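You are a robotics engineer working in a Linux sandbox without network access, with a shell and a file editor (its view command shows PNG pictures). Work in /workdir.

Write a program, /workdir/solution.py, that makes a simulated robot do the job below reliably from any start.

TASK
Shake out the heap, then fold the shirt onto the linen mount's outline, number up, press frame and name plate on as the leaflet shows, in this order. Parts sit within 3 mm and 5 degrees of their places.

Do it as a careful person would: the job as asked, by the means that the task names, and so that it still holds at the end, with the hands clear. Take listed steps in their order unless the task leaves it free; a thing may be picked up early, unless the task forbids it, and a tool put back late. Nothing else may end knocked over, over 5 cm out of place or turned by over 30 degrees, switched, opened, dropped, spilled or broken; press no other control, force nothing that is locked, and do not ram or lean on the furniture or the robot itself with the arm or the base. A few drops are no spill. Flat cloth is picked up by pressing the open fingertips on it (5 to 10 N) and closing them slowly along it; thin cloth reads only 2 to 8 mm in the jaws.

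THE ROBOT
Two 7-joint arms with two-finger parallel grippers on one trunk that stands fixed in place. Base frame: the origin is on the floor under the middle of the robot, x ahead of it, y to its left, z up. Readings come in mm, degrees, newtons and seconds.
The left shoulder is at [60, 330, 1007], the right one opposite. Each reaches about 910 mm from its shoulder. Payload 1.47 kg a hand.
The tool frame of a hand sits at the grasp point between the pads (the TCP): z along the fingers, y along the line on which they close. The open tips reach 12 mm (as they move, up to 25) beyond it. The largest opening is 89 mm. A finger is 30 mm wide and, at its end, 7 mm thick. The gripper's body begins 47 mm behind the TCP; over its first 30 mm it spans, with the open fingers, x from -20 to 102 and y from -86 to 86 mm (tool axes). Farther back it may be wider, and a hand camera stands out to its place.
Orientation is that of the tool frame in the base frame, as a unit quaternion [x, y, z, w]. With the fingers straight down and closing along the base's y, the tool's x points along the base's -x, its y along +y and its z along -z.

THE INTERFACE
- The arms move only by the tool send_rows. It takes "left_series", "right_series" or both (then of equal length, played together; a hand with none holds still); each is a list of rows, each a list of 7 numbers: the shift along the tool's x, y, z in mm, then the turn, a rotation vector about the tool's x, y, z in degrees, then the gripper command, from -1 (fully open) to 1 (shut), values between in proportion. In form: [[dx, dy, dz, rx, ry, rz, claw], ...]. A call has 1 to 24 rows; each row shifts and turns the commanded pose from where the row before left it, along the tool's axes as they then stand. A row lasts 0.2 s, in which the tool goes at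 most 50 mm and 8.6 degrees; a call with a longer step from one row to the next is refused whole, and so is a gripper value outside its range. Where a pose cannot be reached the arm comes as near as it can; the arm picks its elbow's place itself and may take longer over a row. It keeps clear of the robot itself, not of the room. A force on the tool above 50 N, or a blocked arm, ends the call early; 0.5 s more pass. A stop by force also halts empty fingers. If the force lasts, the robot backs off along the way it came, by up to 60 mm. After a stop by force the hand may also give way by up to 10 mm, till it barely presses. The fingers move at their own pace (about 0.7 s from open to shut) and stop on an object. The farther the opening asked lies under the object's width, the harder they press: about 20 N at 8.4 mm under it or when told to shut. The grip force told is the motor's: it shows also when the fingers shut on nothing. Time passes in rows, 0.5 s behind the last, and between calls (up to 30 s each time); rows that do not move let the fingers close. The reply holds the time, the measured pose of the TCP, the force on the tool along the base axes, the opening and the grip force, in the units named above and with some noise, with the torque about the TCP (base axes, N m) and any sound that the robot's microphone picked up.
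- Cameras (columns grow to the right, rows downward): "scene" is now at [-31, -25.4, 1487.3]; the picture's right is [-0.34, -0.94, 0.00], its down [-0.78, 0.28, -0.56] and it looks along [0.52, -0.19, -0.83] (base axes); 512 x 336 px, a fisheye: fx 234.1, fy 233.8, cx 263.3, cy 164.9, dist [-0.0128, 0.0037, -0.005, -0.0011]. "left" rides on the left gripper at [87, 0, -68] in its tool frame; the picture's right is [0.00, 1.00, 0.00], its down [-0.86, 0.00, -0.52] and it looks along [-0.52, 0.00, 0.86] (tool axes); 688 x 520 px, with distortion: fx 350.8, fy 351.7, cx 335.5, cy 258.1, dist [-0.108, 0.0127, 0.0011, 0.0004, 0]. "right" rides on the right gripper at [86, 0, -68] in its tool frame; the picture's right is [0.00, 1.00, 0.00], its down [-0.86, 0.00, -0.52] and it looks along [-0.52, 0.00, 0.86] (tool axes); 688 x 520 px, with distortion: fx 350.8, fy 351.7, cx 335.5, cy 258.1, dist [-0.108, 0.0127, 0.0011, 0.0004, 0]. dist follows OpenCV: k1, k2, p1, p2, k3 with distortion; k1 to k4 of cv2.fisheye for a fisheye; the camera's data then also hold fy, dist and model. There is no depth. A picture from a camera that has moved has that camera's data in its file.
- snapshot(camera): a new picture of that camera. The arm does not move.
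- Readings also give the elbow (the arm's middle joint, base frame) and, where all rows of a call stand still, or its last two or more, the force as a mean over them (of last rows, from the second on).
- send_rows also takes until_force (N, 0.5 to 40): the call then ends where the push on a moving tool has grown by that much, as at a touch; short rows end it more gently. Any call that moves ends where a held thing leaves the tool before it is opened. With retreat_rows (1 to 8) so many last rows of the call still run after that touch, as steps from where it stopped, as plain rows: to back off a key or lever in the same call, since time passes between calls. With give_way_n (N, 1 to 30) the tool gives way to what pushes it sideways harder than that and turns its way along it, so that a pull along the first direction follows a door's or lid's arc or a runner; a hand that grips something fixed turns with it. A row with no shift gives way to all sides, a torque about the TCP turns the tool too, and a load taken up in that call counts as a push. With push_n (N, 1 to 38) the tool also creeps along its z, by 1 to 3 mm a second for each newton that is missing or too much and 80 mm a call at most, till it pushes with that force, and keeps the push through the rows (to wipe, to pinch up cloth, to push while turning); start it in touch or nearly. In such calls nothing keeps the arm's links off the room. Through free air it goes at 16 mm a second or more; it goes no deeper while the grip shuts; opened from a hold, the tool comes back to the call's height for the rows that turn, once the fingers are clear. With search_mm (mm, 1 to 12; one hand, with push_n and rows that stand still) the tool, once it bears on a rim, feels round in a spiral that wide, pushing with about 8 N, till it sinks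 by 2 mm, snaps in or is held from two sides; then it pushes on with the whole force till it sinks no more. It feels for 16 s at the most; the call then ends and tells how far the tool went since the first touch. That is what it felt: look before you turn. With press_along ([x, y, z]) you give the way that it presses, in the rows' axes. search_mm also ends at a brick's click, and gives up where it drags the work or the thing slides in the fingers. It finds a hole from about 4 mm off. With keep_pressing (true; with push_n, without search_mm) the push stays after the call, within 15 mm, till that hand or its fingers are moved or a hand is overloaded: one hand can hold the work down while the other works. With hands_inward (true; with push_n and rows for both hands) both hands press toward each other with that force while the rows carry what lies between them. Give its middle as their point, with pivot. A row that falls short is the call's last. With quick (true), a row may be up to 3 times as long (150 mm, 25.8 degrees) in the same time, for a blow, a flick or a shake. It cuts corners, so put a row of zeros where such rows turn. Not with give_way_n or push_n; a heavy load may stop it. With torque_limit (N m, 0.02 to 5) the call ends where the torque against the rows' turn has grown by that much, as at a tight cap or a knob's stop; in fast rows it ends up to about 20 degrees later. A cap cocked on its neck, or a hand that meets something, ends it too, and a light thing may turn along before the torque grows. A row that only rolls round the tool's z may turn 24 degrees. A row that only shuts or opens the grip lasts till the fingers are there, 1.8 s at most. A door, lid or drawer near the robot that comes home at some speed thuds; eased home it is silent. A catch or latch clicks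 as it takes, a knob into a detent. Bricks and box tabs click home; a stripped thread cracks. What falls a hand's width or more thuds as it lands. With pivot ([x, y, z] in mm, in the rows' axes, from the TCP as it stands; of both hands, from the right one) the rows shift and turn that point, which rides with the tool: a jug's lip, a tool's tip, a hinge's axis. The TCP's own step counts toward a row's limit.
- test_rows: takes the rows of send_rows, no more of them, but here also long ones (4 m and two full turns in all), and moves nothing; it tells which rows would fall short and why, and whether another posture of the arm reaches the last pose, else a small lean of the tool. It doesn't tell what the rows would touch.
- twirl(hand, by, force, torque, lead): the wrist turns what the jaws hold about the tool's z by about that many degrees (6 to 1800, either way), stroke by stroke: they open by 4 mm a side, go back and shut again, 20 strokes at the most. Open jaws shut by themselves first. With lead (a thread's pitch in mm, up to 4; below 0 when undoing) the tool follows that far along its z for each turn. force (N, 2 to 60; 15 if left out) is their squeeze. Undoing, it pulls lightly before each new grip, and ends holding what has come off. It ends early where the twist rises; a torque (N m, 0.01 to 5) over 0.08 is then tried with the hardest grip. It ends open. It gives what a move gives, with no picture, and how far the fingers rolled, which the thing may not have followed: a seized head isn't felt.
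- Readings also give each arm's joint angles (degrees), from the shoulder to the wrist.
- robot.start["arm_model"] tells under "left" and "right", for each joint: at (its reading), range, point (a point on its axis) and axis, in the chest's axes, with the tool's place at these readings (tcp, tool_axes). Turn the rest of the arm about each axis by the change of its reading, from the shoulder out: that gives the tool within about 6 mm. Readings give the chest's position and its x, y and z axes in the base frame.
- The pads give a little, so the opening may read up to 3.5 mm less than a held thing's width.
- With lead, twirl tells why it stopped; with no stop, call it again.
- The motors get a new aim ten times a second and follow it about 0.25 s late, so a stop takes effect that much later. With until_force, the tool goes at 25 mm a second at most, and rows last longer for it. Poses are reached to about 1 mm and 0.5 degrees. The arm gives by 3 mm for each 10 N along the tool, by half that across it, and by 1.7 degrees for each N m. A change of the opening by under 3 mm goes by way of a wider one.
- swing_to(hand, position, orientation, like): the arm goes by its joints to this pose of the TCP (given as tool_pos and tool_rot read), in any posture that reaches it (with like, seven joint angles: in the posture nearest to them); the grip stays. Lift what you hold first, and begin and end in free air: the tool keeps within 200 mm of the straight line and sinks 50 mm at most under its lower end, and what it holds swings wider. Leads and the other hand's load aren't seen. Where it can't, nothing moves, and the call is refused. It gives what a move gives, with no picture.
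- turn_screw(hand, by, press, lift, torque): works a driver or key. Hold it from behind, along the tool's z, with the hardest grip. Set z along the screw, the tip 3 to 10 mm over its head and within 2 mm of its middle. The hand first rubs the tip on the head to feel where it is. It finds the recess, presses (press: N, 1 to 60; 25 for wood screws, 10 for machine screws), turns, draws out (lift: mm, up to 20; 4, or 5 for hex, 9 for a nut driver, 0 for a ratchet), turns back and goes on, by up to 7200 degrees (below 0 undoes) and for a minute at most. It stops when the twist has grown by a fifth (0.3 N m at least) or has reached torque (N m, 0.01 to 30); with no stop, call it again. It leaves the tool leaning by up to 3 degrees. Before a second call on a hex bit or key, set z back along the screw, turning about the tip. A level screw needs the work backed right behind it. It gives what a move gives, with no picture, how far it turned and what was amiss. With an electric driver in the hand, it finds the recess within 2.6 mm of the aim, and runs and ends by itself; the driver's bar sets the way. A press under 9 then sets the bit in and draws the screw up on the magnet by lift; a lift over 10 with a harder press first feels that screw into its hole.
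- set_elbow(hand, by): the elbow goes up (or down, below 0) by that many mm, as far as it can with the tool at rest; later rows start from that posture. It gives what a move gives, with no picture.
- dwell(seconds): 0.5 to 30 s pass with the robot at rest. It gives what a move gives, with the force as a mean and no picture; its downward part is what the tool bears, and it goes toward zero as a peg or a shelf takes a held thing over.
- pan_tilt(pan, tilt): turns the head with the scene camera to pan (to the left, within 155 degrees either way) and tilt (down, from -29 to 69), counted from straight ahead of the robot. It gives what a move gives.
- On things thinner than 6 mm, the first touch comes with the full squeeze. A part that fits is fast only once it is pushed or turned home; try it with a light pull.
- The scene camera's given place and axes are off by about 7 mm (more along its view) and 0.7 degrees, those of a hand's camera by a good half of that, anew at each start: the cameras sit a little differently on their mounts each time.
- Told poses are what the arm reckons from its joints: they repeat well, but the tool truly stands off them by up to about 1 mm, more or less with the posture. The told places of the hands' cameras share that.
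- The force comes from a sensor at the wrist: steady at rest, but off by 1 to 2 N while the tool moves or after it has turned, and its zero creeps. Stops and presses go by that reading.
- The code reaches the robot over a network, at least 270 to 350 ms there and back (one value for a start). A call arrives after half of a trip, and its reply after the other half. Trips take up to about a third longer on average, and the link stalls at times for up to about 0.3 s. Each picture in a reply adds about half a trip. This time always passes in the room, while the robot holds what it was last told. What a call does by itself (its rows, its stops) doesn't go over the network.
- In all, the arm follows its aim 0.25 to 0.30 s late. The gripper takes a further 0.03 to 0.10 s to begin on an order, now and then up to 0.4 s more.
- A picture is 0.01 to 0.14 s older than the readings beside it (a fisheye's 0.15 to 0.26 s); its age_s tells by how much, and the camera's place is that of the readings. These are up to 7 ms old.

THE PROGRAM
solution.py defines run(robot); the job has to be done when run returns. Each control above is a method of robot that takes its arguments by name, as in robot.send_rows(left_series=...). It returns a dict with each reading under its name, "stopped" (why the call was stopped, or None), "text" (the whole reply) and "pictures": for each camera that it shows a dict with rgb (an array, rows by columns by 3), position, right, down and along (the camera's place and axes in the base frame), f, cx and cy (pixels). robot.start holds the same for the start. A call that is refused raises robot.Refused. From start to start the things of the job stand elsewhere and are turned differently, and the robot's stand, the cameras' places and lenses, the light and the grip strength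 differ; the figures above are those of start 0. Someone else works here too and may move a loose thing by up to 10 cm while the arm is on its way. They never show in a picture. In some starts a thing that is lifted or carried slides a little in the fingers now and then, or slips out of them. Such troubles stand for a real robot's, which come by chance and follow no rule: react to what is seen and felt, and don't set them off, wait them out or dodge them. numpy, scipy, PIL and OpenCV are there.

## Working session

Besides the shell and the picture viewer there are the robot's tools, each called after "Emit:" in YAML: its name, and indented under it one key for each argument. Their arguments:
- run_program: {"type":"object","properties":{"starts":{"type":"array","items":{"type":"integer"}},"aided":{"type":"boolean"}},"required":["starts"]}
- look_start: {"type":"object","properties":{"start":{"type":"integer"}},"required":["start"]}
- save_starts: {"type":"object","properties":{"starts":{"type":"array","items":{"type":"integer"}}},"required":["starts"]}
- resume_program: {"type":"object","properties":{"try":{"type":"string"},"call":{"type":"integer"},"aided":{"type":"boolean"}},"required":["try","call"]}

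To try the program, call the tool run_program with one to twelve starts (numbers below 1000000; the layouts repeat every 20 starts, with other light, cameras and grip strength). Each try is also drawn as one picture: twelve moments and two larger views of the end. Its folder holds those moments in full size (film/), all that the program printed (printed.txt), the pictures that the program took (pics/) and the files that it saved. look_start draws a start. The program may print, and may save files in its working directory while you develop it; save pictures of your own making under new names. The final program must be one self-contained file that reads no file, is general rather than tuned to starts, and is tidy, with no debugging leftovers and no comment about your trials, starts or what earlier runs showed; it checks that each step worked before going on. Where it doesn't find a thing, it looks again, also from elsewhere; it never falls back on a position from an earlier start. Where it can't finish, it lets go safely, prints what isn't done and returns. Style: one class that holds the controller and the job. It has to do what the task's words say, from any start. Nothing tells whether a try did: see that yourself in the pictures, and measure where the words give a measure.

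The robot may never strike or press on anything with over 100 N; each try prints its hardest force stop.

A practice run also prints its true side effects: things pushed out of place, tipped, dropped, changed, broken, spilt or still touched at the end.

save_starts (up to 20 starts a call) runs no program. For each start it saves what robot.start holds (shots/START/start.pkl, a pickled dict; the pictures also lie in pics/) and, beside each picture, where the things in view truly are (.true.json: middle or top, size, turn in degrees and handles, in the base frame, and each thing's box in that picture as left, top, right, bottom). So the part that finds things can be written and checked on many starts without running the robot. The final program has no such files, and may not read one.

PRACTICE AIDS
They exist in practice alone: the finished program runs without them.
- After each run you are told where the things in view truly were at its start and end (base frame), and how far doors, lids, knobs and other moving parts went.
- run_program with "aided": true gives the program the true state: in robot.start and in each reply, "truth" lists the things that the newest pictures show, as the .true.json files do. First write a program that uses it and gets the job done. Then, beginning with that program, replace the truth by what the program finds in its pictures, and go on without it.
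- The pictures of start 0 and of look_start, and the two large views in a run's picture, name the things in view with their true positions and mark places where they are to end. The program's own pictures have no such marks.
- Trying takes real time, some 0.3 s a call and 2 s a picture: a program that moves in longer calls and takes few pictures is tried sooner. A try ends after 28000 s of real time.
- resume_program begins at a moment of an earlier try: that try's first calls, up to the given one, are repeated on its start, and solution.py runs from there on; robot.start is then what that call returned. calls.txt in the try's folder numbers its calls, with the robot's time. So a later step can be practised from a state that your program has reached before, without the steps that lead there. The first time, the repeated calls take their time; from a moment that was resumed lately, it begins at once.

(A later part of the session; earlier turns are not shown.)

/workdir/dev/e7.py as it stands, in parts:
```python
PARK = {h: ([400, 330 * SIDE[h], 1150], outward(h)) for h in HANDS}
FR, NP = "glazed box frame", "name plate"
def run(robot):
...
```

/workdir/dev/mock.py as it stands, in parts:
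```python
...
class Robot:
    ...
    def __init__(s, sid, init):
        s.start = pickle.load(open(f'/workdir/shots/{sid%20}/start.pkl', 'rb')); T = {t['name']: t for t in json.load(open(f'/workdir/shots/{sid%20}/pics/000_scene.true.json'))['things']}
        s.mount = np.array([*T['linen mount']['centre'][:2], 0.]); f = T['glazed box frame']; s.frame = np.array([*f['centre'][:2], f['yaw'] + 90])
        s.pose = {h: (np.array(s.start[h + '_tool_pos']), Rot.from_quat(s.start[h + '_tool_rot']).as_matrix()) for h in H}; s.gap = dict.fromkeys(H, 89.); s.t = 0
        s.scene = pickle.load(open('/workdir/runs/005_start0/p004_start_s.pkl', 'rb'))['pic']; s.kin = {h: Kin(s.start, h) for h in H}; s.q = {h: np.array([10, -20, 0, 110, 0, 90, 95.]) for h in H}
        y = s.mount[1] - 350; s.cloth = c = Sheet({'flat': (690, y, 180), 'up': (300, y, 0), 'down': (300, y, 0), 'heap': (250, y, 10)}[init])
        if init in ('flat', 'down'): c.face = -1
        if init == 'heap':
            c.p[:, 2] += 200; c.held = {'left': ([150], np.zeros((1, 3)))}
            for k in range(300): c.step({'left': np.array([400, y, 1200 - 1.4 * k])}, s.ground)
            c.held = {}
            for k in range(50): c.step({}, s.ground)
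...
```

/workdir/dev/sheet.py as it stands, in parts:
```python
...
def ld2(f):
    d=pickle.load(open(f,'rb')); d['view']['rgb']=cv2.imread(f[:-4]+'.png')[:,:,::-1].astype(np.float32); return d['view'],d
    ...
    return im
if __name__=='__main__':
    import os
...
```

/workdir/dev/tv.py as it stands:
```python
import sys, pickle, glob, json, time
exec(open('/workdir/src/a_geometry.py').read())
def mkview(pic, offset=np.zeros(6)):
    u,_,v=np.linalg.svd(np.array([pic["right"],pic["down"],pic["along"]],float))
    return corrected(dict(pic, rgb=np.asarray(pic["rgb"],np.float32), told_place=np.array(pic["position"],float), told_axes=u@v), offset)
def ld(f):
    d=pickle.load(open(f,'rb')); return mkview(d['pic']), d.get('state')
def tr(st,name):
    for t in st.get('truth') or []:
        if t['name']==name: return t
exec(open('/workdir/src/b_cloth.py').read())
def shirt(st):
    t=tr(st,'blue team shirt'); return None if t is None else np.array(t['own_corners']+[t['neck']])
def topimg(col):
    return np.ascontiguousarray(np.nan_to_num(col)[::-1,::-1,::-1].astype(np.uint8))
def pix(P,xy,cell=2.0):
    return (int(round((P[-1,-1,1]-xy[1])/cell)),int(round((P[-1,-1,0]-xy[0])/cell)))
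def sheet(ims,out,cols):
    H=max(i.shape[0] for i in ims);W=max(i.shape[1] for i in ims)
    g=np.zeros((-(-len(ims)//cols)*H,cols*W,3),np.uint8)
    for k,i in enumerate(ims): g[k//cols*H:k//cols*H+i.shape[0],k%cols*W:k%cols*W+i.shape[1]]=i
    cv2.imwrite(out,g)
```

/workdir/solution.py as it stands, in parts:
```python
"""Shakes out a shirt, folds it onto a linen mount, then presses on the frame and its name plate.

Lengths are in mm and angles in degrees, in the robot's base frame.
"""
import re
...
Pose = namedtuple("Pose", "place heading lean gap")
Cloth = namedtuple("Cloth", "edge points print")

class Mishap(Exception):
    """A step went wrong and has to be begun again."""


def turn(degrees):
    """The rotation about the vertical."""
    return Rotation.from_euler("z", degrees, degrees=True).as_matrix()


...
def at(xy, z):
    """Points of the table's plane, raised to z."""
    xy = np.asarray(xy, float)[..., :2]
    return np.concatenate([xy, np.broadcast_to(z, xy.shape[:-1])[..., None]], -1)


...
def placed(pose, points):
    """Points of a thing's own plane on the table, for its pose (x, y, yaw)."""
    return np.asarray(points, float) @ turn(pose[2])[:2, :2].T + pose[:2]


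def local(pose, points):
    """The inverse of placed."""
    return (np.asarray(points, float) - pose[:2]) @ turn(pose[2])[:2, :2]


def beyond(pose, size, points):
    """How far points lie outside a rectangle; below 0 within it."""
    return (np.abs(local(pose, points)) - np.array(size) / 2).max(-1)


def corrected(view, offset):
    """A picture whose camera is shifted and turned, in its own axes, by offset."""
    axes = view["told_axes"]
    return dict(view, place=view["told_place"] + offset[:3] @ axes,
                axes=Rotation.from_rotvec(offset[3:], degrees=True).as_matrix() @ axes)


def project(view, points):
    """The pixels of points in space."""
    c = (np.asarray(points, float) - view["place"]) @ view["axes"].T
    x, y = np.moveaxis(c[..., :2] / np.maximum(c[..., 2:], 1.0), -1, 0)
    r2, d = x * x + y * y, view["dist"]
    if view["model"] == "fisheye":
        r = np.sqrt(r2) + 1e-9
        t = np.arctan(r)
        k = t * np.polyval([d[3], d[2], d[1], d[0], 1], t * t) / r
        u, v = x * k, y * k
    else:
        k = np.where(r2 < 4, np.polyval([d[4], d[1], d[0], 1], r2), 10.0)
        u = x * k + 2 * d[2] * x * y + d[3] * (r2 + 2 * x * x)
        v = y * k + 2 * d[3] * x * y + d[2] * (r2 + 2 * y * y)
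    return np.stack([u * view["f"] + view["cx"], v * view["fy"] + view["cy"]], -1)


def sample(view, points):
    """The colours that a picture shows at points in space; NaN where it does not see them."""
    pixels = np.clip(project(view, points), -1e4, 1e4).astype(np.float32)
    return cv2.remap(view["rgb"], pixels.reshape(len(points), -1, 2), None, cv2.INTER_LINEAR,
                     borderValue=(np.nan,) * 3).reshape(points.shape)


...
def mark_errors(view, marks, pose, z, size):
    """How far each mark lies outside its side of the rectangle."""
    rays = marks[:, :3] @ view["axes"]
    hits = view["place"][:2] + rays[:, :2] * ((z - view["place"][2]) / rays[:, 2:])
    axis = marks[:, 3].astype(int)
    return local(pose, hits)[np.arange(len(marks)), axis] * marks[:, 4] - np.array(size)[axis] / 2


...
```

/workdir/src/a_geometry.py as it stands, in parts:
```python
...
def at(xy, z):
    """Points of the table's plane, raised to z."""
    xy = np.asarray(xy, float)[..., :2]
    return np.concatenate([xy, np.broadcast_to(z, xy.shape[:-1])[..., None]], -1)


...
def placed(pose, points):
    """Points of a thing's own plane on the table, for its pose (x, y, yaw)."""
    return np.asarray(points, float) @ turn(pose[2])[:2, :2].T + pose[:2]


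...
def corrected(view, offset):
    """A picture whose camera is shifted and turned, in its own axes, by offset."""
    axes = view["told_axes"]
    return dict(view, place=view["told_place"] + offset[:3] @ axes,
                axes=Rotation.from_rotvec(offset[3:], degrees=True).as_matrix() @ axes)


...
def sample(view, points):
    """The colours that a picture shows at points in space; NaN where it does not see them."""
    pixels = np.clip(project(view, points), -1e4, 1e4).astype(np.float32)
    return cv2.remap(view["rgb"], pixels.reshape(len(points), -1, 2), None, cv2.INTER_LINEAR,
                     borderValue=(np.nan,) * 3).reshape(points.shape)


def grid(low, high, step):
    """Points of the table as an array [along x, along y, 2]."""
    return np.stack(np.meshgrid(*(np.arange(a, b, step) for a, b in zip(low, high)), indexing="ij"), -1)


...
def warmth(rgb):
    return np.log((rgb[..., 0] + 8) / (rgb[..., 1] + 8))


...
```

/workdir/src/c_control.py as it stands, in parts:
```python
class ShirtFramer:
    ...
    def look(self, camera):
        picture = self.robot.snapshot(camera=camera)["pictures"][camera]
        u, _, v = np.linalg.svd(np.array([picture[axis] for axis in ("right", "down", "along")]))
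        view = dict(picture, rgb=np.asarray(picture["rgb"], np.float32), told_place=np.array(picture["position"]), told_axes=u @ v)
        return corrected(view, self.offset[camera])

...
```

View /tmp/a.png

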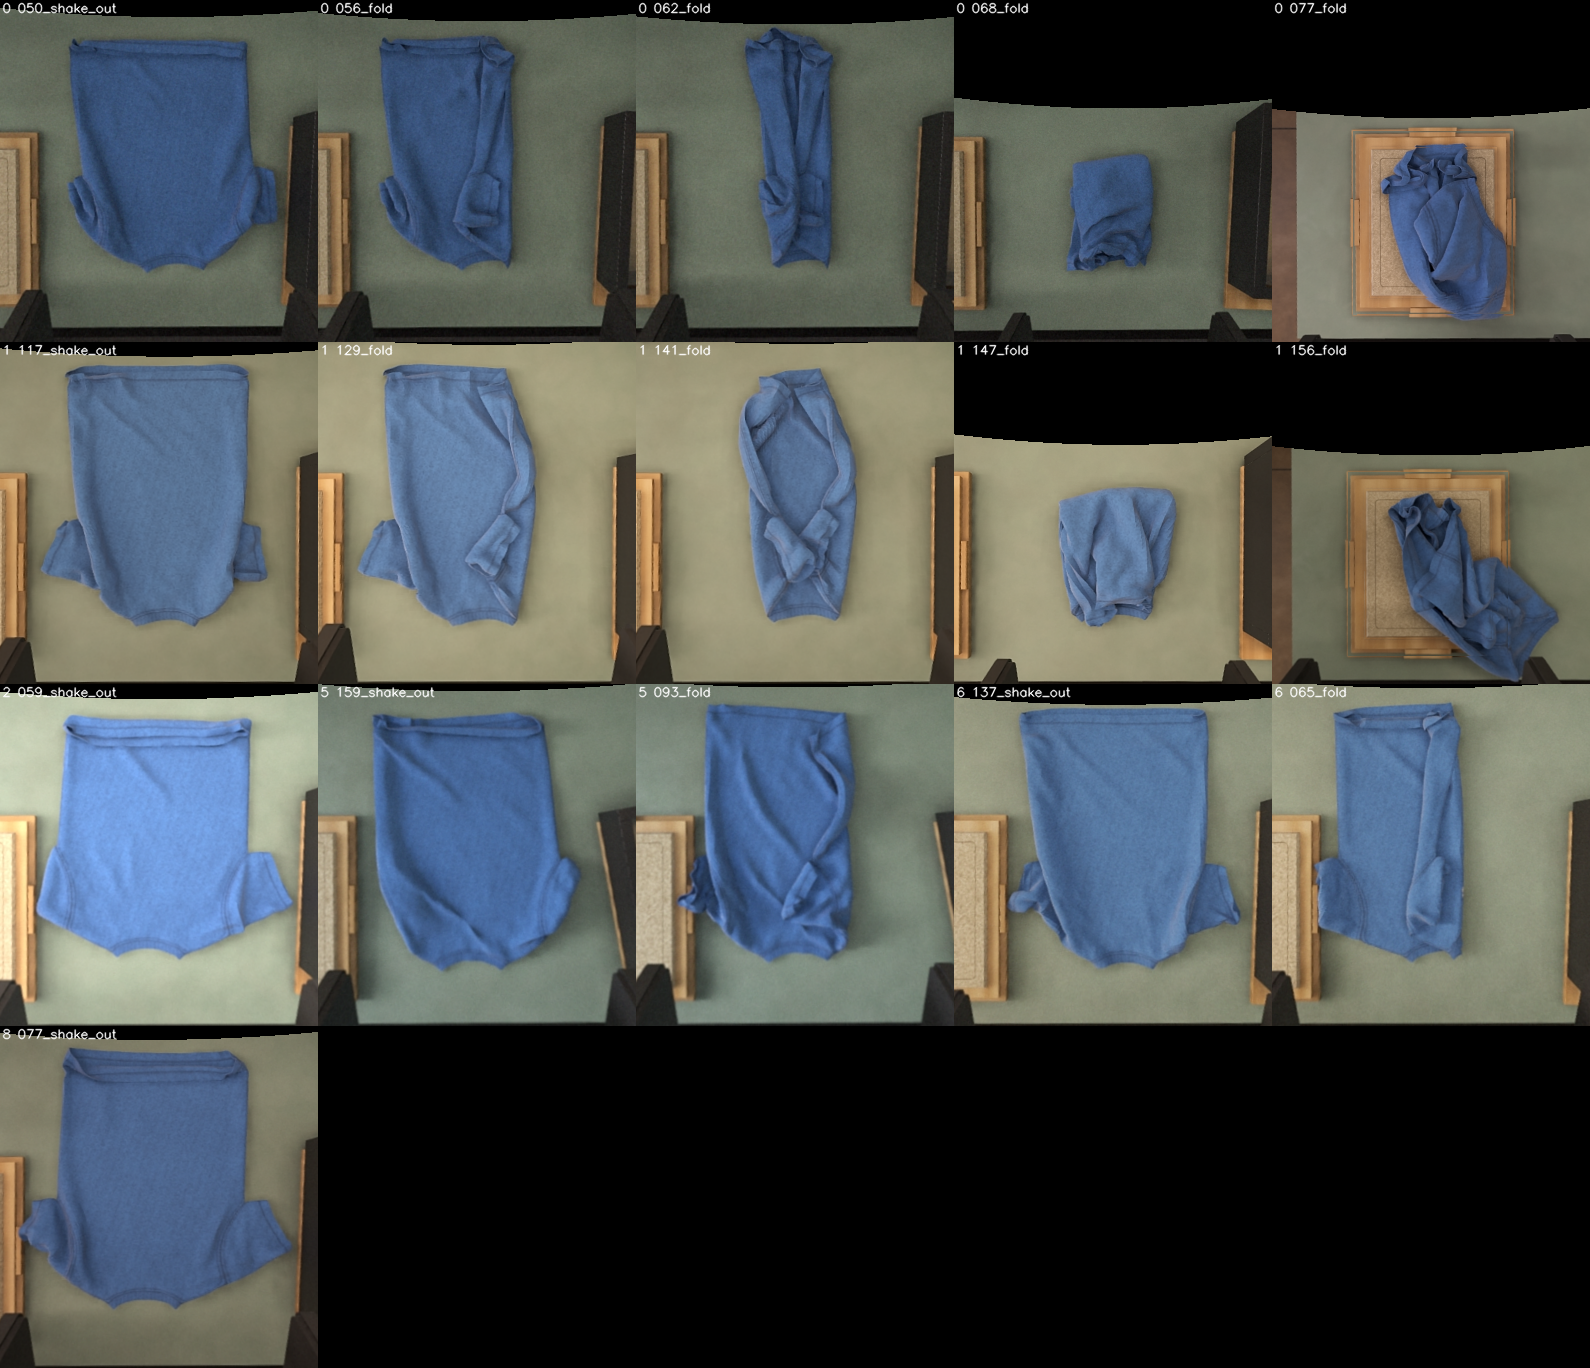

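```bash
cd /workdir; for s in 0 1 2 5 6 7 8 9 11 13 16 19; do echo "== $s"; grep -E "^ *! " runs/012_start$s/log.txt | awk '{printf "%s ", $0} END {print ""}' | sed 's/  */ /g' | cut -c1-420; done; grep -h TEXT runs/012_start*/log.txt | sed 's/[0-9.]\+/N/g' | sort | uniq -c | sort -rn | head -20 | cut -c1-330
```

```text
== 0

== 1
 ! pinch: the fingers closed on nothing ! fold_side: the fingers closed on nothing ! fold: the fingers closed on nothing ! pinch: the fingers closed on nothing ! pinch_pair: the fingers closed on nothing ! pinch_far_corners: the fingers closed on nothing ! shake_out: the fingers closed on nothing 
== 2
 ! pinch: a place was out of reach ! fold_side: a place was out of reach ! fold: a place was out of reach ! let_go: a place was out of reach ! run: a place was out of reach 
== 5
 ! pinch: the fingers closed on nothing ! fold_side: the fingers closed on nothing ! fold: the fingers closed on nothing ! pinch: stopped in row 9 (right hand): the force on the tool passed its limit at 50 N (the readings are from after the stop); the commanded pose is now the measured one ! fold_side: stopped in row 9 (right hand): the force on the tool passed its limit at 50 N (the readings are from after the stop)
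== 6
 ! pinch: the fingers closed on nothing ! fold_side: the fingers closed on nothing ! fold: the fingers closed on nothing ! pinch: a place was out of reach ! fold_side: a place was out of reach ! fold: a place was out of reach ! let_go: a place was out of reach ! run: a place was out of reach 
== 7
 ! see_shirt: a place was out of reach ! swap_hands: a place was out of reach ! shake_out: a place was out of reach ! pinch: the fingers closed on nothing ! fold_side: the fingers closed on nothing ! fold: the fingers closed on nothing ! pinch: the fingers closed on nothing ! fold_side: the fingers closed on nothing ! fold: the fingers closed on nothing 
== 8
 ! fold_over: a place was out of reach ! fold_side: a place was out of reach ! fold: a place was out of reach ! let_go: a place was out of reach ! run: a place was out of reach 
== 9

== 11
 ! pinch: a place was out of reach ! fold_side: a place was out of reach ! fold: a place was out of reach ! let_go: a place was out of reach ! run: a place was out of reach 
== 13
 ! pinch: the fingers closed on nothing ! fold_side: the fingers closed on nothing ! fold: the fingers closed on nothing ! see_shirt: a place was out of reach ! swap_hands: a place was out of reach ! shake_out: a place was out of reach ! dangle: stopped in row 6 (left hand): the held thing left the tool; the commanded pose is now the measured one ! untangle: stopped in row 6 (left hand): the held thing left the tool;
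== 16
 ! calibrate: stopped in row 5 (right hand): the arm was blocked (forearm on something outside); the commanded pose is now the measured one ! survey: stopped in row 5 (right hand): the arm was blocked (forearm on something outside); the commanded pose is now the measured one ! run: stopped in row 5 (right hand): the arm was blocked (forearm on something outside); the commanded pose is now the measured one 
== 19
 ! pinch: stopped in row 9 (right hand): the force on the tool passed its limit at 50 N (the readings are from after the stop); the commanded pose is now the measured one ! fold_side: stopped in row 9 (right hand): the force on the tool passed its limit at 50 N (the readings are from after the stop); the commanded pose is now the measured one ! fold: stopped in row 9 (right hand): the force on the tool passed its lim
     20          TEXT stopped in row N (right hand): the force on the tool changed by as much as was asked; the commanded pose now lies on the row's line, as far along as the tool got
     19          TEXT stopped in row N (left hand): the force on the tool changed by as much as was asked; the commanded pose now lies on the row's line, as far along as the tool got
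     13          TEXT stops so far: N, the hardest at N N
      8          TEXT left hand out of reach, approached as far as the arm can: row N (row N: the arm would meet the other arm; short by N mm and N degrees)
      6          TEXT stops so far: N, the hardest at N N | stopped in row N (right hand): the force on the tool passed its limit at N N (the readings are from after the stop); the commanded pose is now the measured one
      4          TEXT stopped in row N (left hand): the held thing left the tool; the commanded pose is now the measured one
      2          TEXT right hand out of reach, approached as far as the arm can: row N (row N: the arm would meet the other arm; short by N mm and N degrees)
      2          TEXT left hand out of reach, approached as far as the arm can: row N (row N: the arm is stretched; short by N mm and N degrees)
      1          TEXT the right forearm leant on something, up to N N | stops so far: N | stopped in row N (right hand): the arm was blocked (forearm on something outside); the commanded pose is now the measured one
      1          TEXT stops so far: N, the hardest at N N | stopped in row N (right hand): the held thing left the tool; the commanded pose is now the measured one
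```

```bash
cd /workdir; cat > /tmp/prof.py <<'E'
import glob,pickle,numpy as np,sys
exec(open('/workdir/dev/sheet.py').read().split("if __name__")[0])
ims=[]
for s in (0,2):
    f=sorted(glob.glob(f'runs/012_start{s}/p0[012]*_calibrate_l.pkl'))[1]
    v,P=ld2(f); v=corrected(v,np.zeros(6))
    t=[t for t in P['truth'] if t['name']=='linen mount'][0]; T=np.array([*t['centre'][:2],t['yaw']+90])
    G=grid((-185,-165),(185,165),0.66)
    c=sample(v,at(placed(T,G),767.))
    ims+= [topimg(np.clip(c*1.2,0,255)), topimg(np.repeat(np.clip(40+warmth(c)*500,0,255)[...,None],3,-1))]
sheet(ims,'/tmp/a.png',4)
E
python3 /tmp/prof.py
```

```text
(no output)
```

View /tmp/a.png

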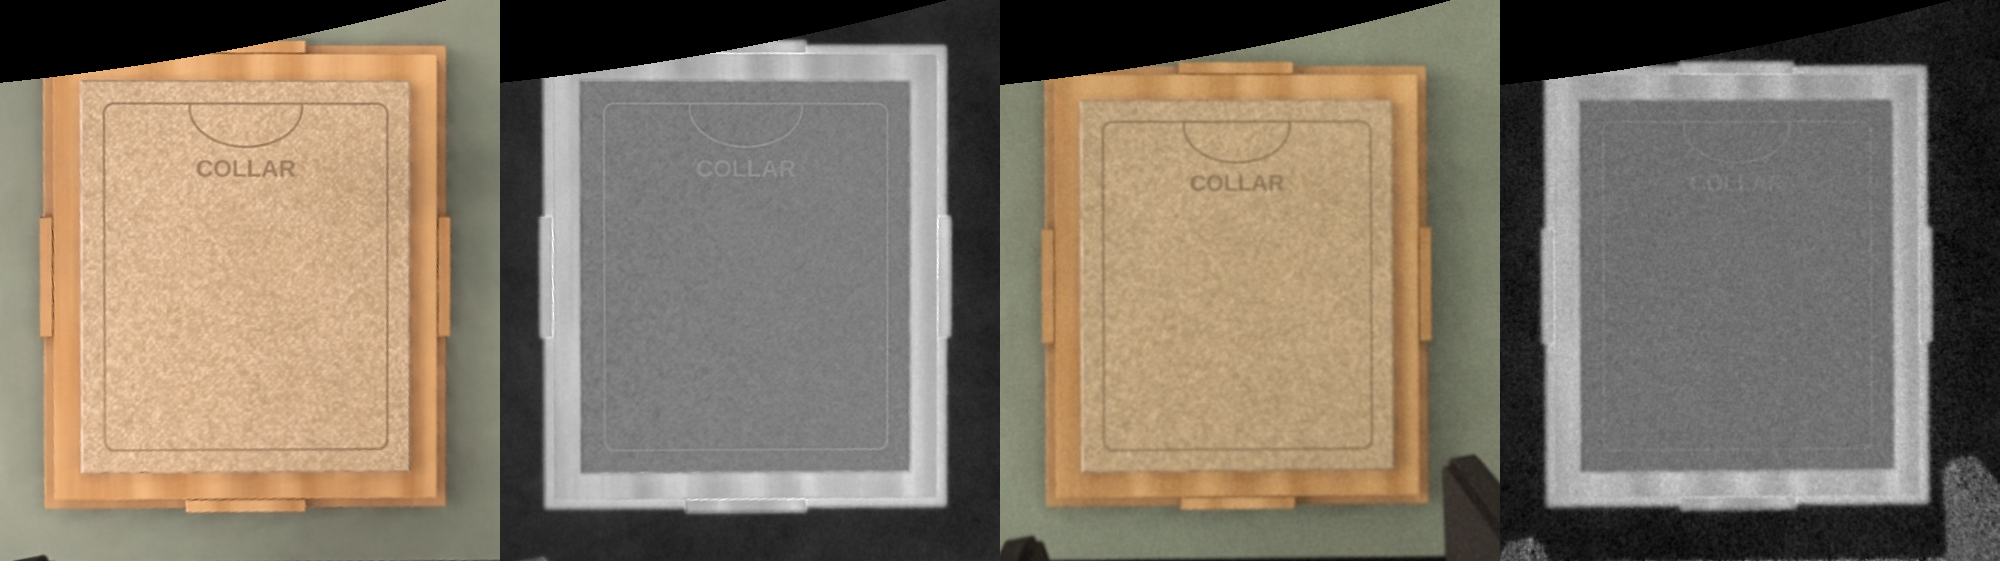

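```bash
cd /workdir; mkdir -p old; cp -r src old/src012; cat > src/a_geometry.py <<'E'
"""Shakes out a shirt, folds it onto a linen mount, then presses on the frame and its name plate.

Lengths are in mm and angles in degrees, in the robot's base frame.
"""
from collections import namedtuple
from contextlib import suppress

import cv2
import numpy as np
from scipy import ndimage
from scipy.optimize import least_squares
from scipy.spatial.transform import Rotation

HANDS = ("left", "right")
SIDE = {"left": 1, "right": -1}
OTHER = {"left": "right", "right": "left"}
X, Y, Z = np.eye(3)

# The robot
SHOULDER = {hand: np.array([60.0, 330.0 * SIDE[hand], 1007.0]) for hand in HANDS}
POSTURE = [10, -20, 0, 110, 0, 90, 95]      # joint angles with the elbow up
WRIST = 250.0                               # from the TCP back to the wrist
EASY_REACH = (255.0, 690.0)                 # shoulder to wrist, neither cramped nor stretched
TIP = 24.5                                  # the fingertips beyond the TCP, up to half open
FINGER = 30.0                               # its width
CAMERA = np.array([87.0, 0.0, -68.0])
BODY = np.array([[x, y * s, -47.0] for x, y in ((102, 25), (20, 70), (-20, 70)) for s in (1, -1)])

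# The things: sizes as (along x, along y), heights above the table
TABLE = 740.0
DESK = ((170.0, -900.0), (766.0, 640.0))    # the part of the table in front of the leaflet
PAD = (312.0, 272.0)
PAD_TOP = 18.0
LINEN_TOP = 27.0
BOARD_TOP = 11.0                            # what the frame and the plate lie on at first
SEAT_TOP = 20.0                             # what the frame stands on once it is home
FRAME_HEIGHT = 72.0
GLASS = 11.0                                # its depth under the rim
RAIL = 18.0
PLATE_TOP = 23.0
PLATE_PROUD = 6.0                           # how far the plate stands above the rim once it is home
HEM = 305.0
LENGTH = 435.0
SLEEVE = 240.0                              # from the shirt's middle to a sleeve's tip
FOLDED = (220.0, 180.0)

Pose = namedtuple("Pose", "place heading lean roll gap")
Cloth = namedtuple("Cloth", "edge points print")
Shape = namedtuple("Shape", "name size colour band contrast")


class Mishap(Exception):
    """A step went wrong and has to be begun again."""


# ---- Geometry

def turn(degrees):
    """The rotation about the vertical."""
    return Rotation.from_euler("z", degrees, degrees=True).as_matrix()


def fingers_down(heading, lean=0.0, roll=0.0):
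    """Tool axes with the camera's side toward heading; lean moves the wrist to that side, roll to the left of it."""
    return Rotation.from_euler("ZYX", np.stack([heading, lean, -roll], -1), degrees=True).as_matrix() * [1, -1, -1]


def axes_of(pose):
    return fingers_down(pose.heading, pose.lean, pose.roll)


def between(first, second, part):
    return Pose(*(a + (b - a) * part for a, b in zip(first, second)))


def moved(pose, by, **changes):
    return pose._replace(place=pose.place + by, **changes)


def at(xy, z):
    """Points of the table's plane, raised to z."""
    xy = np.asarray(xy, float)[..., :2]
    return np.concatenate([xy, np.broadcast_to(z, xy.shape[:-1])[..., None]], -1)


def unit(v):
    return np.asarray(v, float) / max(np.linalg.norm(v), 1e-9)


def heading_of(v):
    return np.degrees(np.arctan2(v[..., 1], v[..., 0]))


def toward(heading):
    return np.array([np.cos(np.radians(heading)), np.sin(np.radians(heading))])


def wrapped(degrees, period=360.0):
    return (degrees + period / 2) % period - period / 2


def placed(pose, points):
    """Points of a thing's own plane on the table, for its pose (x, y, yaw)."""
    return np.asarray(points, float) @ turn(pose[2])[:2, :2].T + pose[:2]


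def local(pose, points):
    """The inverse of placed."""
    return (np.asarray(points, float) - pose[:2]) @ turn(pose[2])[:2, :2]


def beyond(pose, size, points):
    """How far points lie outside a rectangle; below 0 within it."""
    return (np.abs(local(pose, points)) - np.array(size) / 2).max(-1)


def grid(low, high, step):
    """Points of a box as an array [along x, along y, ..., coordinate]."""
    return np.stack(np.meshgrid(*(np.arange(a, b, step) for a, b in zip(low, high)), indexing="ij"), -1)


# ---- Pictures

def corrected(view, offset):
    """A picture whose camera is shifted and turned, in its own axes, by offset."""
    axes = view["told_axes"]
    return dict(view, place=view["told_place"] + offset[:3] @ axes,
                axes=Rotation.from_rotvec(offset[3:], degrees=True).as_matrix() @ axes)


def project(view, points):
    """The pixels of points in space."""
    c = (np.asarray(points, float) - view["place"]) @ view["axes"].T
    x, y = np.moveaxis(c[..., :2] / np.maximum(c[..., 2:], 1.0), -1, 0)
    r2, d = x * x + y * y, view["dist"]
    if view["model"] == "fisheye":
        r = np.sqrt(r2) + 1e-9
        t = np.arctan(r)
        k = t * np.polyval([d[3], d[2], d[1], d[0], 1], t * t) / r
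        u, v = x * k, y * k
    else:
        k = np.where(r2 < 4, np.polyval([d[4], d[1], d[0], 1], r2), 10.0)
        u = x * k + 2 * d[2] * x * y + d[3] * (r2 + 2 * x * x)
        v = y * k + 2 * d[3] * x * y + d[2] * (r2 + 2 * y * y)
    return np.stack([u * view["f"] + view["cx"], v * view["fy"] + view["cy"]], -1)


def sample(view, points):
    """The colours that a picture shows at points in space; NaN where it does not see them."""
    pixels = np.clip(project(view, points), -1e4, 1e4).astype(np.float32)
    return cv2.remap(view["rgb"], pixels.reshape(len(points), -1, 2), None, cv2.INTER_LINEAR,
                     borderValue=(np.nan,) * 3).reshape(points.shape)


def redness(rgb):
    return np.log((rgb[..., 0] + 8) / (rgb[..., 1] + 8))


def blueness(rgb):
    return np.log((rgb[..., 2] + 8) / (rgb[..., 1] + 8))


MOUNT = Shape("mount", (256.0, 216.0), lambda rgb: np.where(blueness(rgb) > 0.05, np.nan, -redness(rgb)), 16.0, 0.06)
FRAME = Shape("frame", (292.0, 252.0), lambda rgb: redness(rgb) + blueness(rgb), 16.0, 0.06)
PLATE = Shape("name plate", (16.0, 66.0), lambda rgb: -redness(rgb) - blueness(rgb), 6.0, 0.1)


def find_band(view, shape, z, near, radius):
    """Pose and contrast of the rectangle near that place whose border shows most of the shape's colour."""
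    step, half = shape.band / 4, np.array(shape.size) / 2
    reach = np.ceil((np.hypot(*half) + 2 * shape.band) / step) * step
    points = grid(np.subtract(near[:2], radius + reach), np.add(near[:2], radius + reach), step)
    image = shape.colour(sample(view, at(points, z)))
    seen = np.isfinite(image).astype(np.float32)
    image = np.nan_to_num(np.clip(image, -1.2, 1.2)).astype(np.float32)
    offsets = grid((-reach, -reach), (reach + step / 2,) * 2, step)
    allowed = np.abs(points - near[:2]).max(-1) <= radius

    def mean(region):
        total, share = (cv2.filter2D(layer, -1, region.astype(np.float32) / region.sum()) for layer in (image, seen))
        return np.where(share > 0.3, total / np.maximum(share, 0.3), np.nan)

    best = (None, -np.inf)
    for yaw in range(-30, 31, 3):
        q = local(np.array([0, 0, yaw]), offsets)
        depth, across = (np.abs(q) - half).max(-1), (np.abs(q) - half).argmax(-1)
        sides = [(across == axis) & (q[..., axis] * sign > 0) & (np.abs(depth) < shape.band)
                 for axis in (0, 1) for sign in (-1, 1)]
        steps = np.nan_to_num([mean(side & (depth <= 0)) - mean(side & (depth > 0)) for side in sides])
        score = np.where(allowed, (np.minimum(steps, 6 * shape.contrast).mean(0) + steps.min(0)) / 2, -1)
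        where = np.unravel_index(score.argmax(), score.shape)
        if score[where] > best[1]:
            best = (np.array([*points[where], yaw], float), float(score[where]))
    return best


def edge_marks(view, shape, z, pose, reach):
    """Finds a rectangle's sides near their expected places, four marks on each.

    A mark is a ray in the camera's axes, with the axis and sign of its side.
    """
    marks, across = [], np.arange(-reach - 4, reach + 4.1, 0.25)
    for axis in (0, 1):
        along = np.linspace(-0.4, 0.4, 96) * shape.size[1 - axis]
        for sign in (-1, 1):
            q = np.zeros((len(along), len(across), 2))
            q[..., axis], q[..., 1 - axis] = sign * (shape.size[axis] / 2 + across), along[:, None]
            profiles = shape.colour(sample(view, at(placed(pose, q), z)).reshape(4, 24, -1, 3).mean(1))
            for profile, middle in zip(profiles, q.reshape(4, 24, -1, 2).mean(1)):
                if np.isfinite(profile).all():
                    k = 16 + ndimage.gaussian_filter1d(profile, 4, order=1)[16:-16].argmin()
                    marks.append([*view["axes"] @ (at(placed(pose, middle[k]), z) - view["place"]), axis, sign])
    return np.array(marks).reshape(-1, 5)


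def mark_errors(view, marks, shape, z, pose):
    """How far each mark lies outside its side of the rectangle."""
    rays = marks[:, :3] @ view["axes"]
    hits = view["place"][:2] + rays[:, :2] * ((z - view["place"][2]) / rays[:, 2:])
    axis = marks[:, 3].astype(int)
    return local(pose, hits)[np.arange(len(marks)), axis] * marks[:, 4] - np.array(shape.size)[axis] / 2


def robust_fit(errors, start, spread):
    """The values with the least errors, outliers aside; spread is how far each is expected from its start."""
    values, weights = start, 1.0
    for scale in (3.0, 1.0, 0.6, 0.6):
        values = least_squares(lambda v: np.concatenate([weights * errors(v) / 0.4, (v - start) / spread]), values).x
        weights = 1 / (1 + (errors(values) / scale) ** 2)
    return values


def find_rectangle(view, shape, z, near, radius):
    """The pose of a rectangle with its top at about z, its marks, and that top's seeming height; or None."""
    pose, contrast = find_band(view, shape, z, near, radius)
    if contrast < shape.contrast:
        return None
    values = np.array([*pose, z])
    for reach in (shape.band / 2, shape.band / 4):
        marks = edge_marks(view, shape, values[3], values[:3], reach)
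        if len(marks) < 10:
            return None
        values = robust_fit(lambda v: mark_errors(view, marks, shape, v[3], v[:3]), values, np.array([20, 20, 10, 8]))
    agree = np.abs(mark_errors(view, marks, shape, values[3], values[:3])) < 1.5
    return (values[:3], marks, values[3]) if agree.sum() >= 9 else None


def fit_camera(sights, shape, z, pose):
    """A rectangle's pose and the camera's offset, from pairs of a view and its marks."""
    def errors(v):
        return np.concatenate([mark_errors(corrected(view, v[4:]), marks, shape, z, v[:3]) - v[3] for view, marks in sights])

    values = robust_fit(errors, np.array([*pose, *np.zeros(7)]), np.array([50, 50, 10, 0.5, 3, 3, 4, 0.3, 0.3, 0.3]))
    return values[:3], values[4:], np.mean(np.abs(errors(values)) < 1.0)
E
cat > /tmp/cal2.py <<'E'
import glob,pickle,numpy as np,sys,time
exec(open('/workdir/dev/sheet.py').read().split("if __name__")[0])
np.set_printoptions(precision=1,suppress=True,linewidth=220)
res={'l':[],'r':[]}
for d in sorted(glob.glob('runs/012_start*'),key=lambda s:int(s.split('start')[1])):
    for cam,name,shape,z in (('l','linen mount',MOUNT,767.),('r','glazed box frame',FRAME,823.)):
        out=[];sights=[]
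        for f in sorted(glob.glob(d+f'/p0[012]*_[sc][ea][al]*_{cam}.pkl')):
            v,P=ld2(f); v=corrected(v,np.zeros(6))
            t=[t for t in P['truth'] if t['name']==name][0]; T=np.array([*t['centre'][:2],t['yaw']+90])
            t0=time.time(); r=find_rectangle(v,shape,z,T[:2]+(30,-50),130)
            if r is None: out.append('NONE'); continue
            sights.append((v,r[1])); out.append(f"{r[2]-z:.0f}/{time.time()-t0:.1f}s")
        p,o,a=fit_camera(sights,shape,z,r[0])
        res[cam].append(p-T)
        print(d[9:],cam,' '.join(out),p-T,o,f"{a:.2f}")
for c in res: print(c,np.round(np.mean(res[c],0),2).tolist(),np.round(np.std(res[c],0),2).tolist(),np.abs(res[c]).max(0))
E
time python3 /tmp/cal2.py
```

```text
start0 l -0/1.7s 1/1.3s 3/1.2s 1/1.2s [0.  1.5 0.3] [-2.6  0.6  3.7  0.2 -0.6 -0. ] 0.95
start0 r -10/1.6s -10/1.3s -9/1.3s -10/1.5s [ 1.9 -0.1 -0.4] [ -4.1  -4.2 -10.1  -0.2   0.1  -0. ] 0.95
start1 l -10/1.4s -9/1.2s -8/1.2s -9/1.3s [ 1.3 -0.6  0.2] [ 3.1  5.2 -6.  -0.1  0.1  0. ] 1.00
start1 r -5/1.4s -5/1.4s -4/1.4s -4/1.6s [-0.3 -1.2 -0.4] [-2.7 -1.7 -3.8  0.   0.2 -0. ] 0.95
start2 l -16/1.8s -16/1.2s NONE -16/1.3s [0.6 0.1 0.3] [  5.4   1.2 -15.3  -0.   -0.6  -0.1] 1.00
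start2 r -0/1.4s -0/1.3s 0/1.6s 0/1.6s [-2.  -0.5 -0.2] [-0.6 -0.   0.7 -0.2 -0.1  0.1] 1.00
start5 l -15/1.3s -14/1.1s -12/1.1s -13/1.1s [1.7 0.9 0.2] [  1.7  -0.  -12.1   0.2  -0.4  -0. ] 0.98
start5 r -10/1.7s -10/1.3s -8/1.3s -9/1.3s [ 0.9 -1.2  0.1] [-1.3 -2.  -8.2  0.3 -0.2 -0.1] 0.87
start6 l -2/1.2s -1/1.1s 1/1.2s -1/1.0s [-0.7  0.3 -0.3] [ 1.7 -1.2 -0.5 -0.1 -0.5 -0.1] 0.95
start6 r 5/1.3s 5/1.2s 6/1.2s 6/1.2s [-0.3  1.4 -0.1] [-1.9 -1.3  4.9  0.2  0.  -0.1] 0.95
start7 l -8/1.1s -7/1.1s -6/1.1s -7/1.1s [ 0.4 -0.6 -0.1] [ 1.7  2.4 -4.3 -0.1 -0.3 -0.1] 1.00
start7 r -10/1.1s -9/1.3s -9/1.3s -9/1.2s [-0.9  1.2  0.2] [ 0.8  0.8 -8.2  0.3  0.1  0. ] 0.95
start8 l -10/1.1s -8/1.3s -6/1.2s -8/1.1s [-0.8  0.1  0.2] [-4.8  4.  -3.9  0.4  0.1  0.1] 0.94
start8 r -9/1.3s -10/1.2s -8/1.0s -9/1.1s [1.7 1.5 0.5] [ 0.2  1.4 -7.9 -0.  -0.2 -0. ] 0.97
start9 l -9/0.9s -9/0.9s -8/0.9s -8/1.0s [ 0.5  1.5 -0.4] [-5.5 -0.2 -6.9 -0.4 -0.2 -0.1] 1.00
start9 r -2/1.4s -2/1.5s -1/1.5s -2/1.4s [ 1.  -0.1  0.2] [ 0.4 -4.1 -0.8 -0.1  0.2  0.1] 0.89
start11 l -8/1.3s -6/1.3s -5/1.3s -6/1.6s [-0.4  0.7  0.4] [-3.6  0.7 -4.9 -0.1  0.1  0. ] 0.98
start11 r 4/1.5s 4/1.4s 6/1.9s 5/1.4s [ 0.4 -0.1  0.4] [ 4.1 -0.   4.8  0.6 -0.3 -0.1] 1.00
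start13 l -10/1.2s -10/1.0s -8/1.1s -9/1.0s [-0.1  0.1 -0.4] [-0.8 -2.  -8.1 -0.1 -0.   0.1] 1.00
start13 r 1/1.7s 1/1.3s 2/1.3s 1/1.3s [-1.8  0.4 -0.5] [ 0.2 -3.2  1.4  0.1 -0.2  0. ] 0.97
start16 l -6/1.1s -5/1.2s -5/1.1s -5/1.2s [-0.3 -0.3 -0.3] [-3.5  5.9 -2.7 -0.1 -0.   0. ] 1.00
start16 r -9/1.4s -10/1.5s -8/1.5s [-1.5  0.   0.2] [-4.2 -0.8 -7.5  0.1 -0.1  0. ] 0.98
start19 l -17/1.3s -15/1.1s -14/1.2s -15/1.1s [ 1.   0.7 -0.3] [ -0.2  -2.9 -14.7   0.5  -0.1  -0.1] 1.00
start19 r -8/1.3s -7/1.2s -7/1.4s -7/1.3s [ 0.1 -0.1 -0.1] [ 1.1  0.2 -6.7  0.3  0.  -0. ] 0.98
l [0.27, 0.36, -0.02] [0.75, 0.68, 0.28] [1.7 1.5 0.4]
r [-0.08, 0.09, -0.01] [1.25, 0.85, 0.32] [2.  1.5 0.5]
real	2m5.674s
user	1m58.369s
sys	0m0.380s
```

```bash
cd /workdir; cat > /tmp/cal3.py <<'E'
import glob,pickle,numpy as np,sys,time
exec(open('/workdir/dev/sheet.py').read().split("if __name__")[0])
np.set_printoptions(precision=1,suppress=True,linewidth=220)
res={'l':[],'r':[]}
for d in sorted(glob.glob('runs/012_start*'),key=lambda s:int(s.split('start')[1])):
    for cam,name,shape,z in (('l','linen mount',MOUNT,767.),('r','glazed box frame',FRAME,823.)):
        sights=[]
        for f in sorted(glob.glob(d+f'/p0[012]*_[sc][ea][al]*_{cam}.pkl')):
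            v,P=ld2(f); v=corrected(v,np.zeros(6))
            t=[t for t in P['truth'] if t['name']==name][0]; T=np.array([*t['centre'][:2],t['yaw']+90])
            r=find_rectangle(v,shape,z,T[:2],20)
            if r is None: print('none',f, find_band(v,shape,z,T,20)); continue
            sights.append((v,r[1]))
        def errors(v):
            return np.concatenate([mark_errors(corrected(view, v[5:]), marks, shape, z, v[:3]) - v[3:5][marks[:,3].astype(int)] for view, marks in sights])
        v=robust_fit(errors,np.array([*T,*np.zeros(8)]),np.array([50,50,10,5,5,3,3,5,.3,.3,.3]))
        v[:3]-=T; res[cam].append(v)
for c in res: print(c,'\n',np.array(res[c]),'\n',np.round(np.mean(res[c],0),2).tolist(),np.round(np.std(res[c],0),2).tolist())
E
time python3 /tmp/cal3.py
```

```text
none runs/012_start2/p010_calibrate_l.pkl (array([376., 257.,  -3.]), 0.05987104773521423)
l 
 [[  0.1   1.4   0.3  -2.1  -1.5  -3.2  -1.    7.7   0.3  -0.7  -0.1]
 [  1.3  -0.6   0.2  -2.   -1.4   3.5   4.2  -2.2  -0.1   0.1   0.1]
 [  0.6   0.2   0.3  -2.4  -1.6   5.1  -0.7  -8.9   0.   -0.6  -0.1]
 [  1.8   0.9   0.2  -2.3  -1.4   2.   -1.1  -7.2   0.2  -0.4  -0. ]
 [ -0.7   0.4  -0.3  -2.1  -1.1   1.5  -2.4   4.6  -0.1  -0.5  -0.1]
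 [  0.3  -0.6  -0.1  -1.8  -1.3   1.5   1.6  -1.   -0.2  -0.3  -0.1]
 [ -0.6   0.    0.2  -2.8  -2.   -4.5   1.9   1.1   0.6   0.1   0.1]
 [  0.4   1.5  -0.4  -1.7  -1.2  -5.7  -0.7  -3.6  -0.4  -0.2  -0.1]
 [ -0.4   0.7   0.4  -1.7  -1.1  -3.7  -0.   -1.5  -0.2   0.    0. ]
 [ -0.2   0.1  -0.3  -1.9  -1.3  -0.6  -2.9  -4.5  -0.1  -0.    0.2]
 [ -0.3  -0.3  -0.2  -1.4  -0.9  -3.5   5.6   0.   -0.1  -0.1   0.1]
 [  1.1   0.7  -0.2  -1.9  -1.2  -0.6  -3.9 -10.9   0.5  -0.2  -0. ]] 
 [0.29, 0.37, -0.0, -2.01, -1.34, -0.69, 0.06, -2.2, 0.04, -0.23, -0.0] [0.75, 0.68, 0.28, 0.34, 0.27, 3.3, 2.7, 5.12, 0.27, 0.26, 0.09]
r 
 [[ 1.9 -0.1 -0.4 -0.8 -0.6 -4.3 -4.4 -9.1 -0.2  0.1 -0. ]
 [-0.3 -1.1 -0.5 -1.3 -0.7 -3.  -2.1 -2.1  0.   0.2 -0.1]
 [-2.1 -0.5 -0.3 -0.8 -0.5 -0.8 -0.3  1.9 -0.2 -0.1  0. ]
 [ 0.9 -1.3  0.1 -2.  -1.9 -0.5 -3.5 -4.7  0.4 -0.1 -0. ]
 [-0.4  1.4 -0.1 -0.2  0.1 -2.1 -1.5  5.7  0.2 -0.  -0.1]
 [-0.9  1.2  0.2 -0.9 -0.6  0.6  0.4 -7.1  0.3  0.1  0. ]
 [ 1.6  1.5  0.5 -1.  -0.6 -0.2  1.2 -6.6 -0.  -0.2 -0. ]
 [ 1.  -0.3  0.2 -1.3 -1.4  0.9 -4.8  1.3 -0.1  0.2  0.1]
 [ 0.4 -0.   0.3 -0.9 -0.5  3.9 -0.4  6.5  0.6 -0.3 -0.1]
 [-1.9  0.3 -0.5 -0.9 -0.9  0.5 -3.4  3.2  0.1 -0.2  0. ]
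 [-1.4  0.   0.2 -1.9 -1.6 -4.  -1.6 -4.6  0.1 -0.   0. ]
 [ 0.1 -0.1 -0.1 -0.9 -0.6  1.  -0.1 -5.3  0.3  0.  -0. ]] 
 [-0.1, 0.1, -0.03, -1.08, -0.81, -0.67, -1.72, -1.74, 0.12, -0.03, -0.02] [1.25, 0.86, 0.32, 0.47, 0.53, 2.25, 1.87, 5.07, 0.22, 0.16, 0.05]
real	1m9.390s
user	1m9.120s
sys	0m0.227s
```

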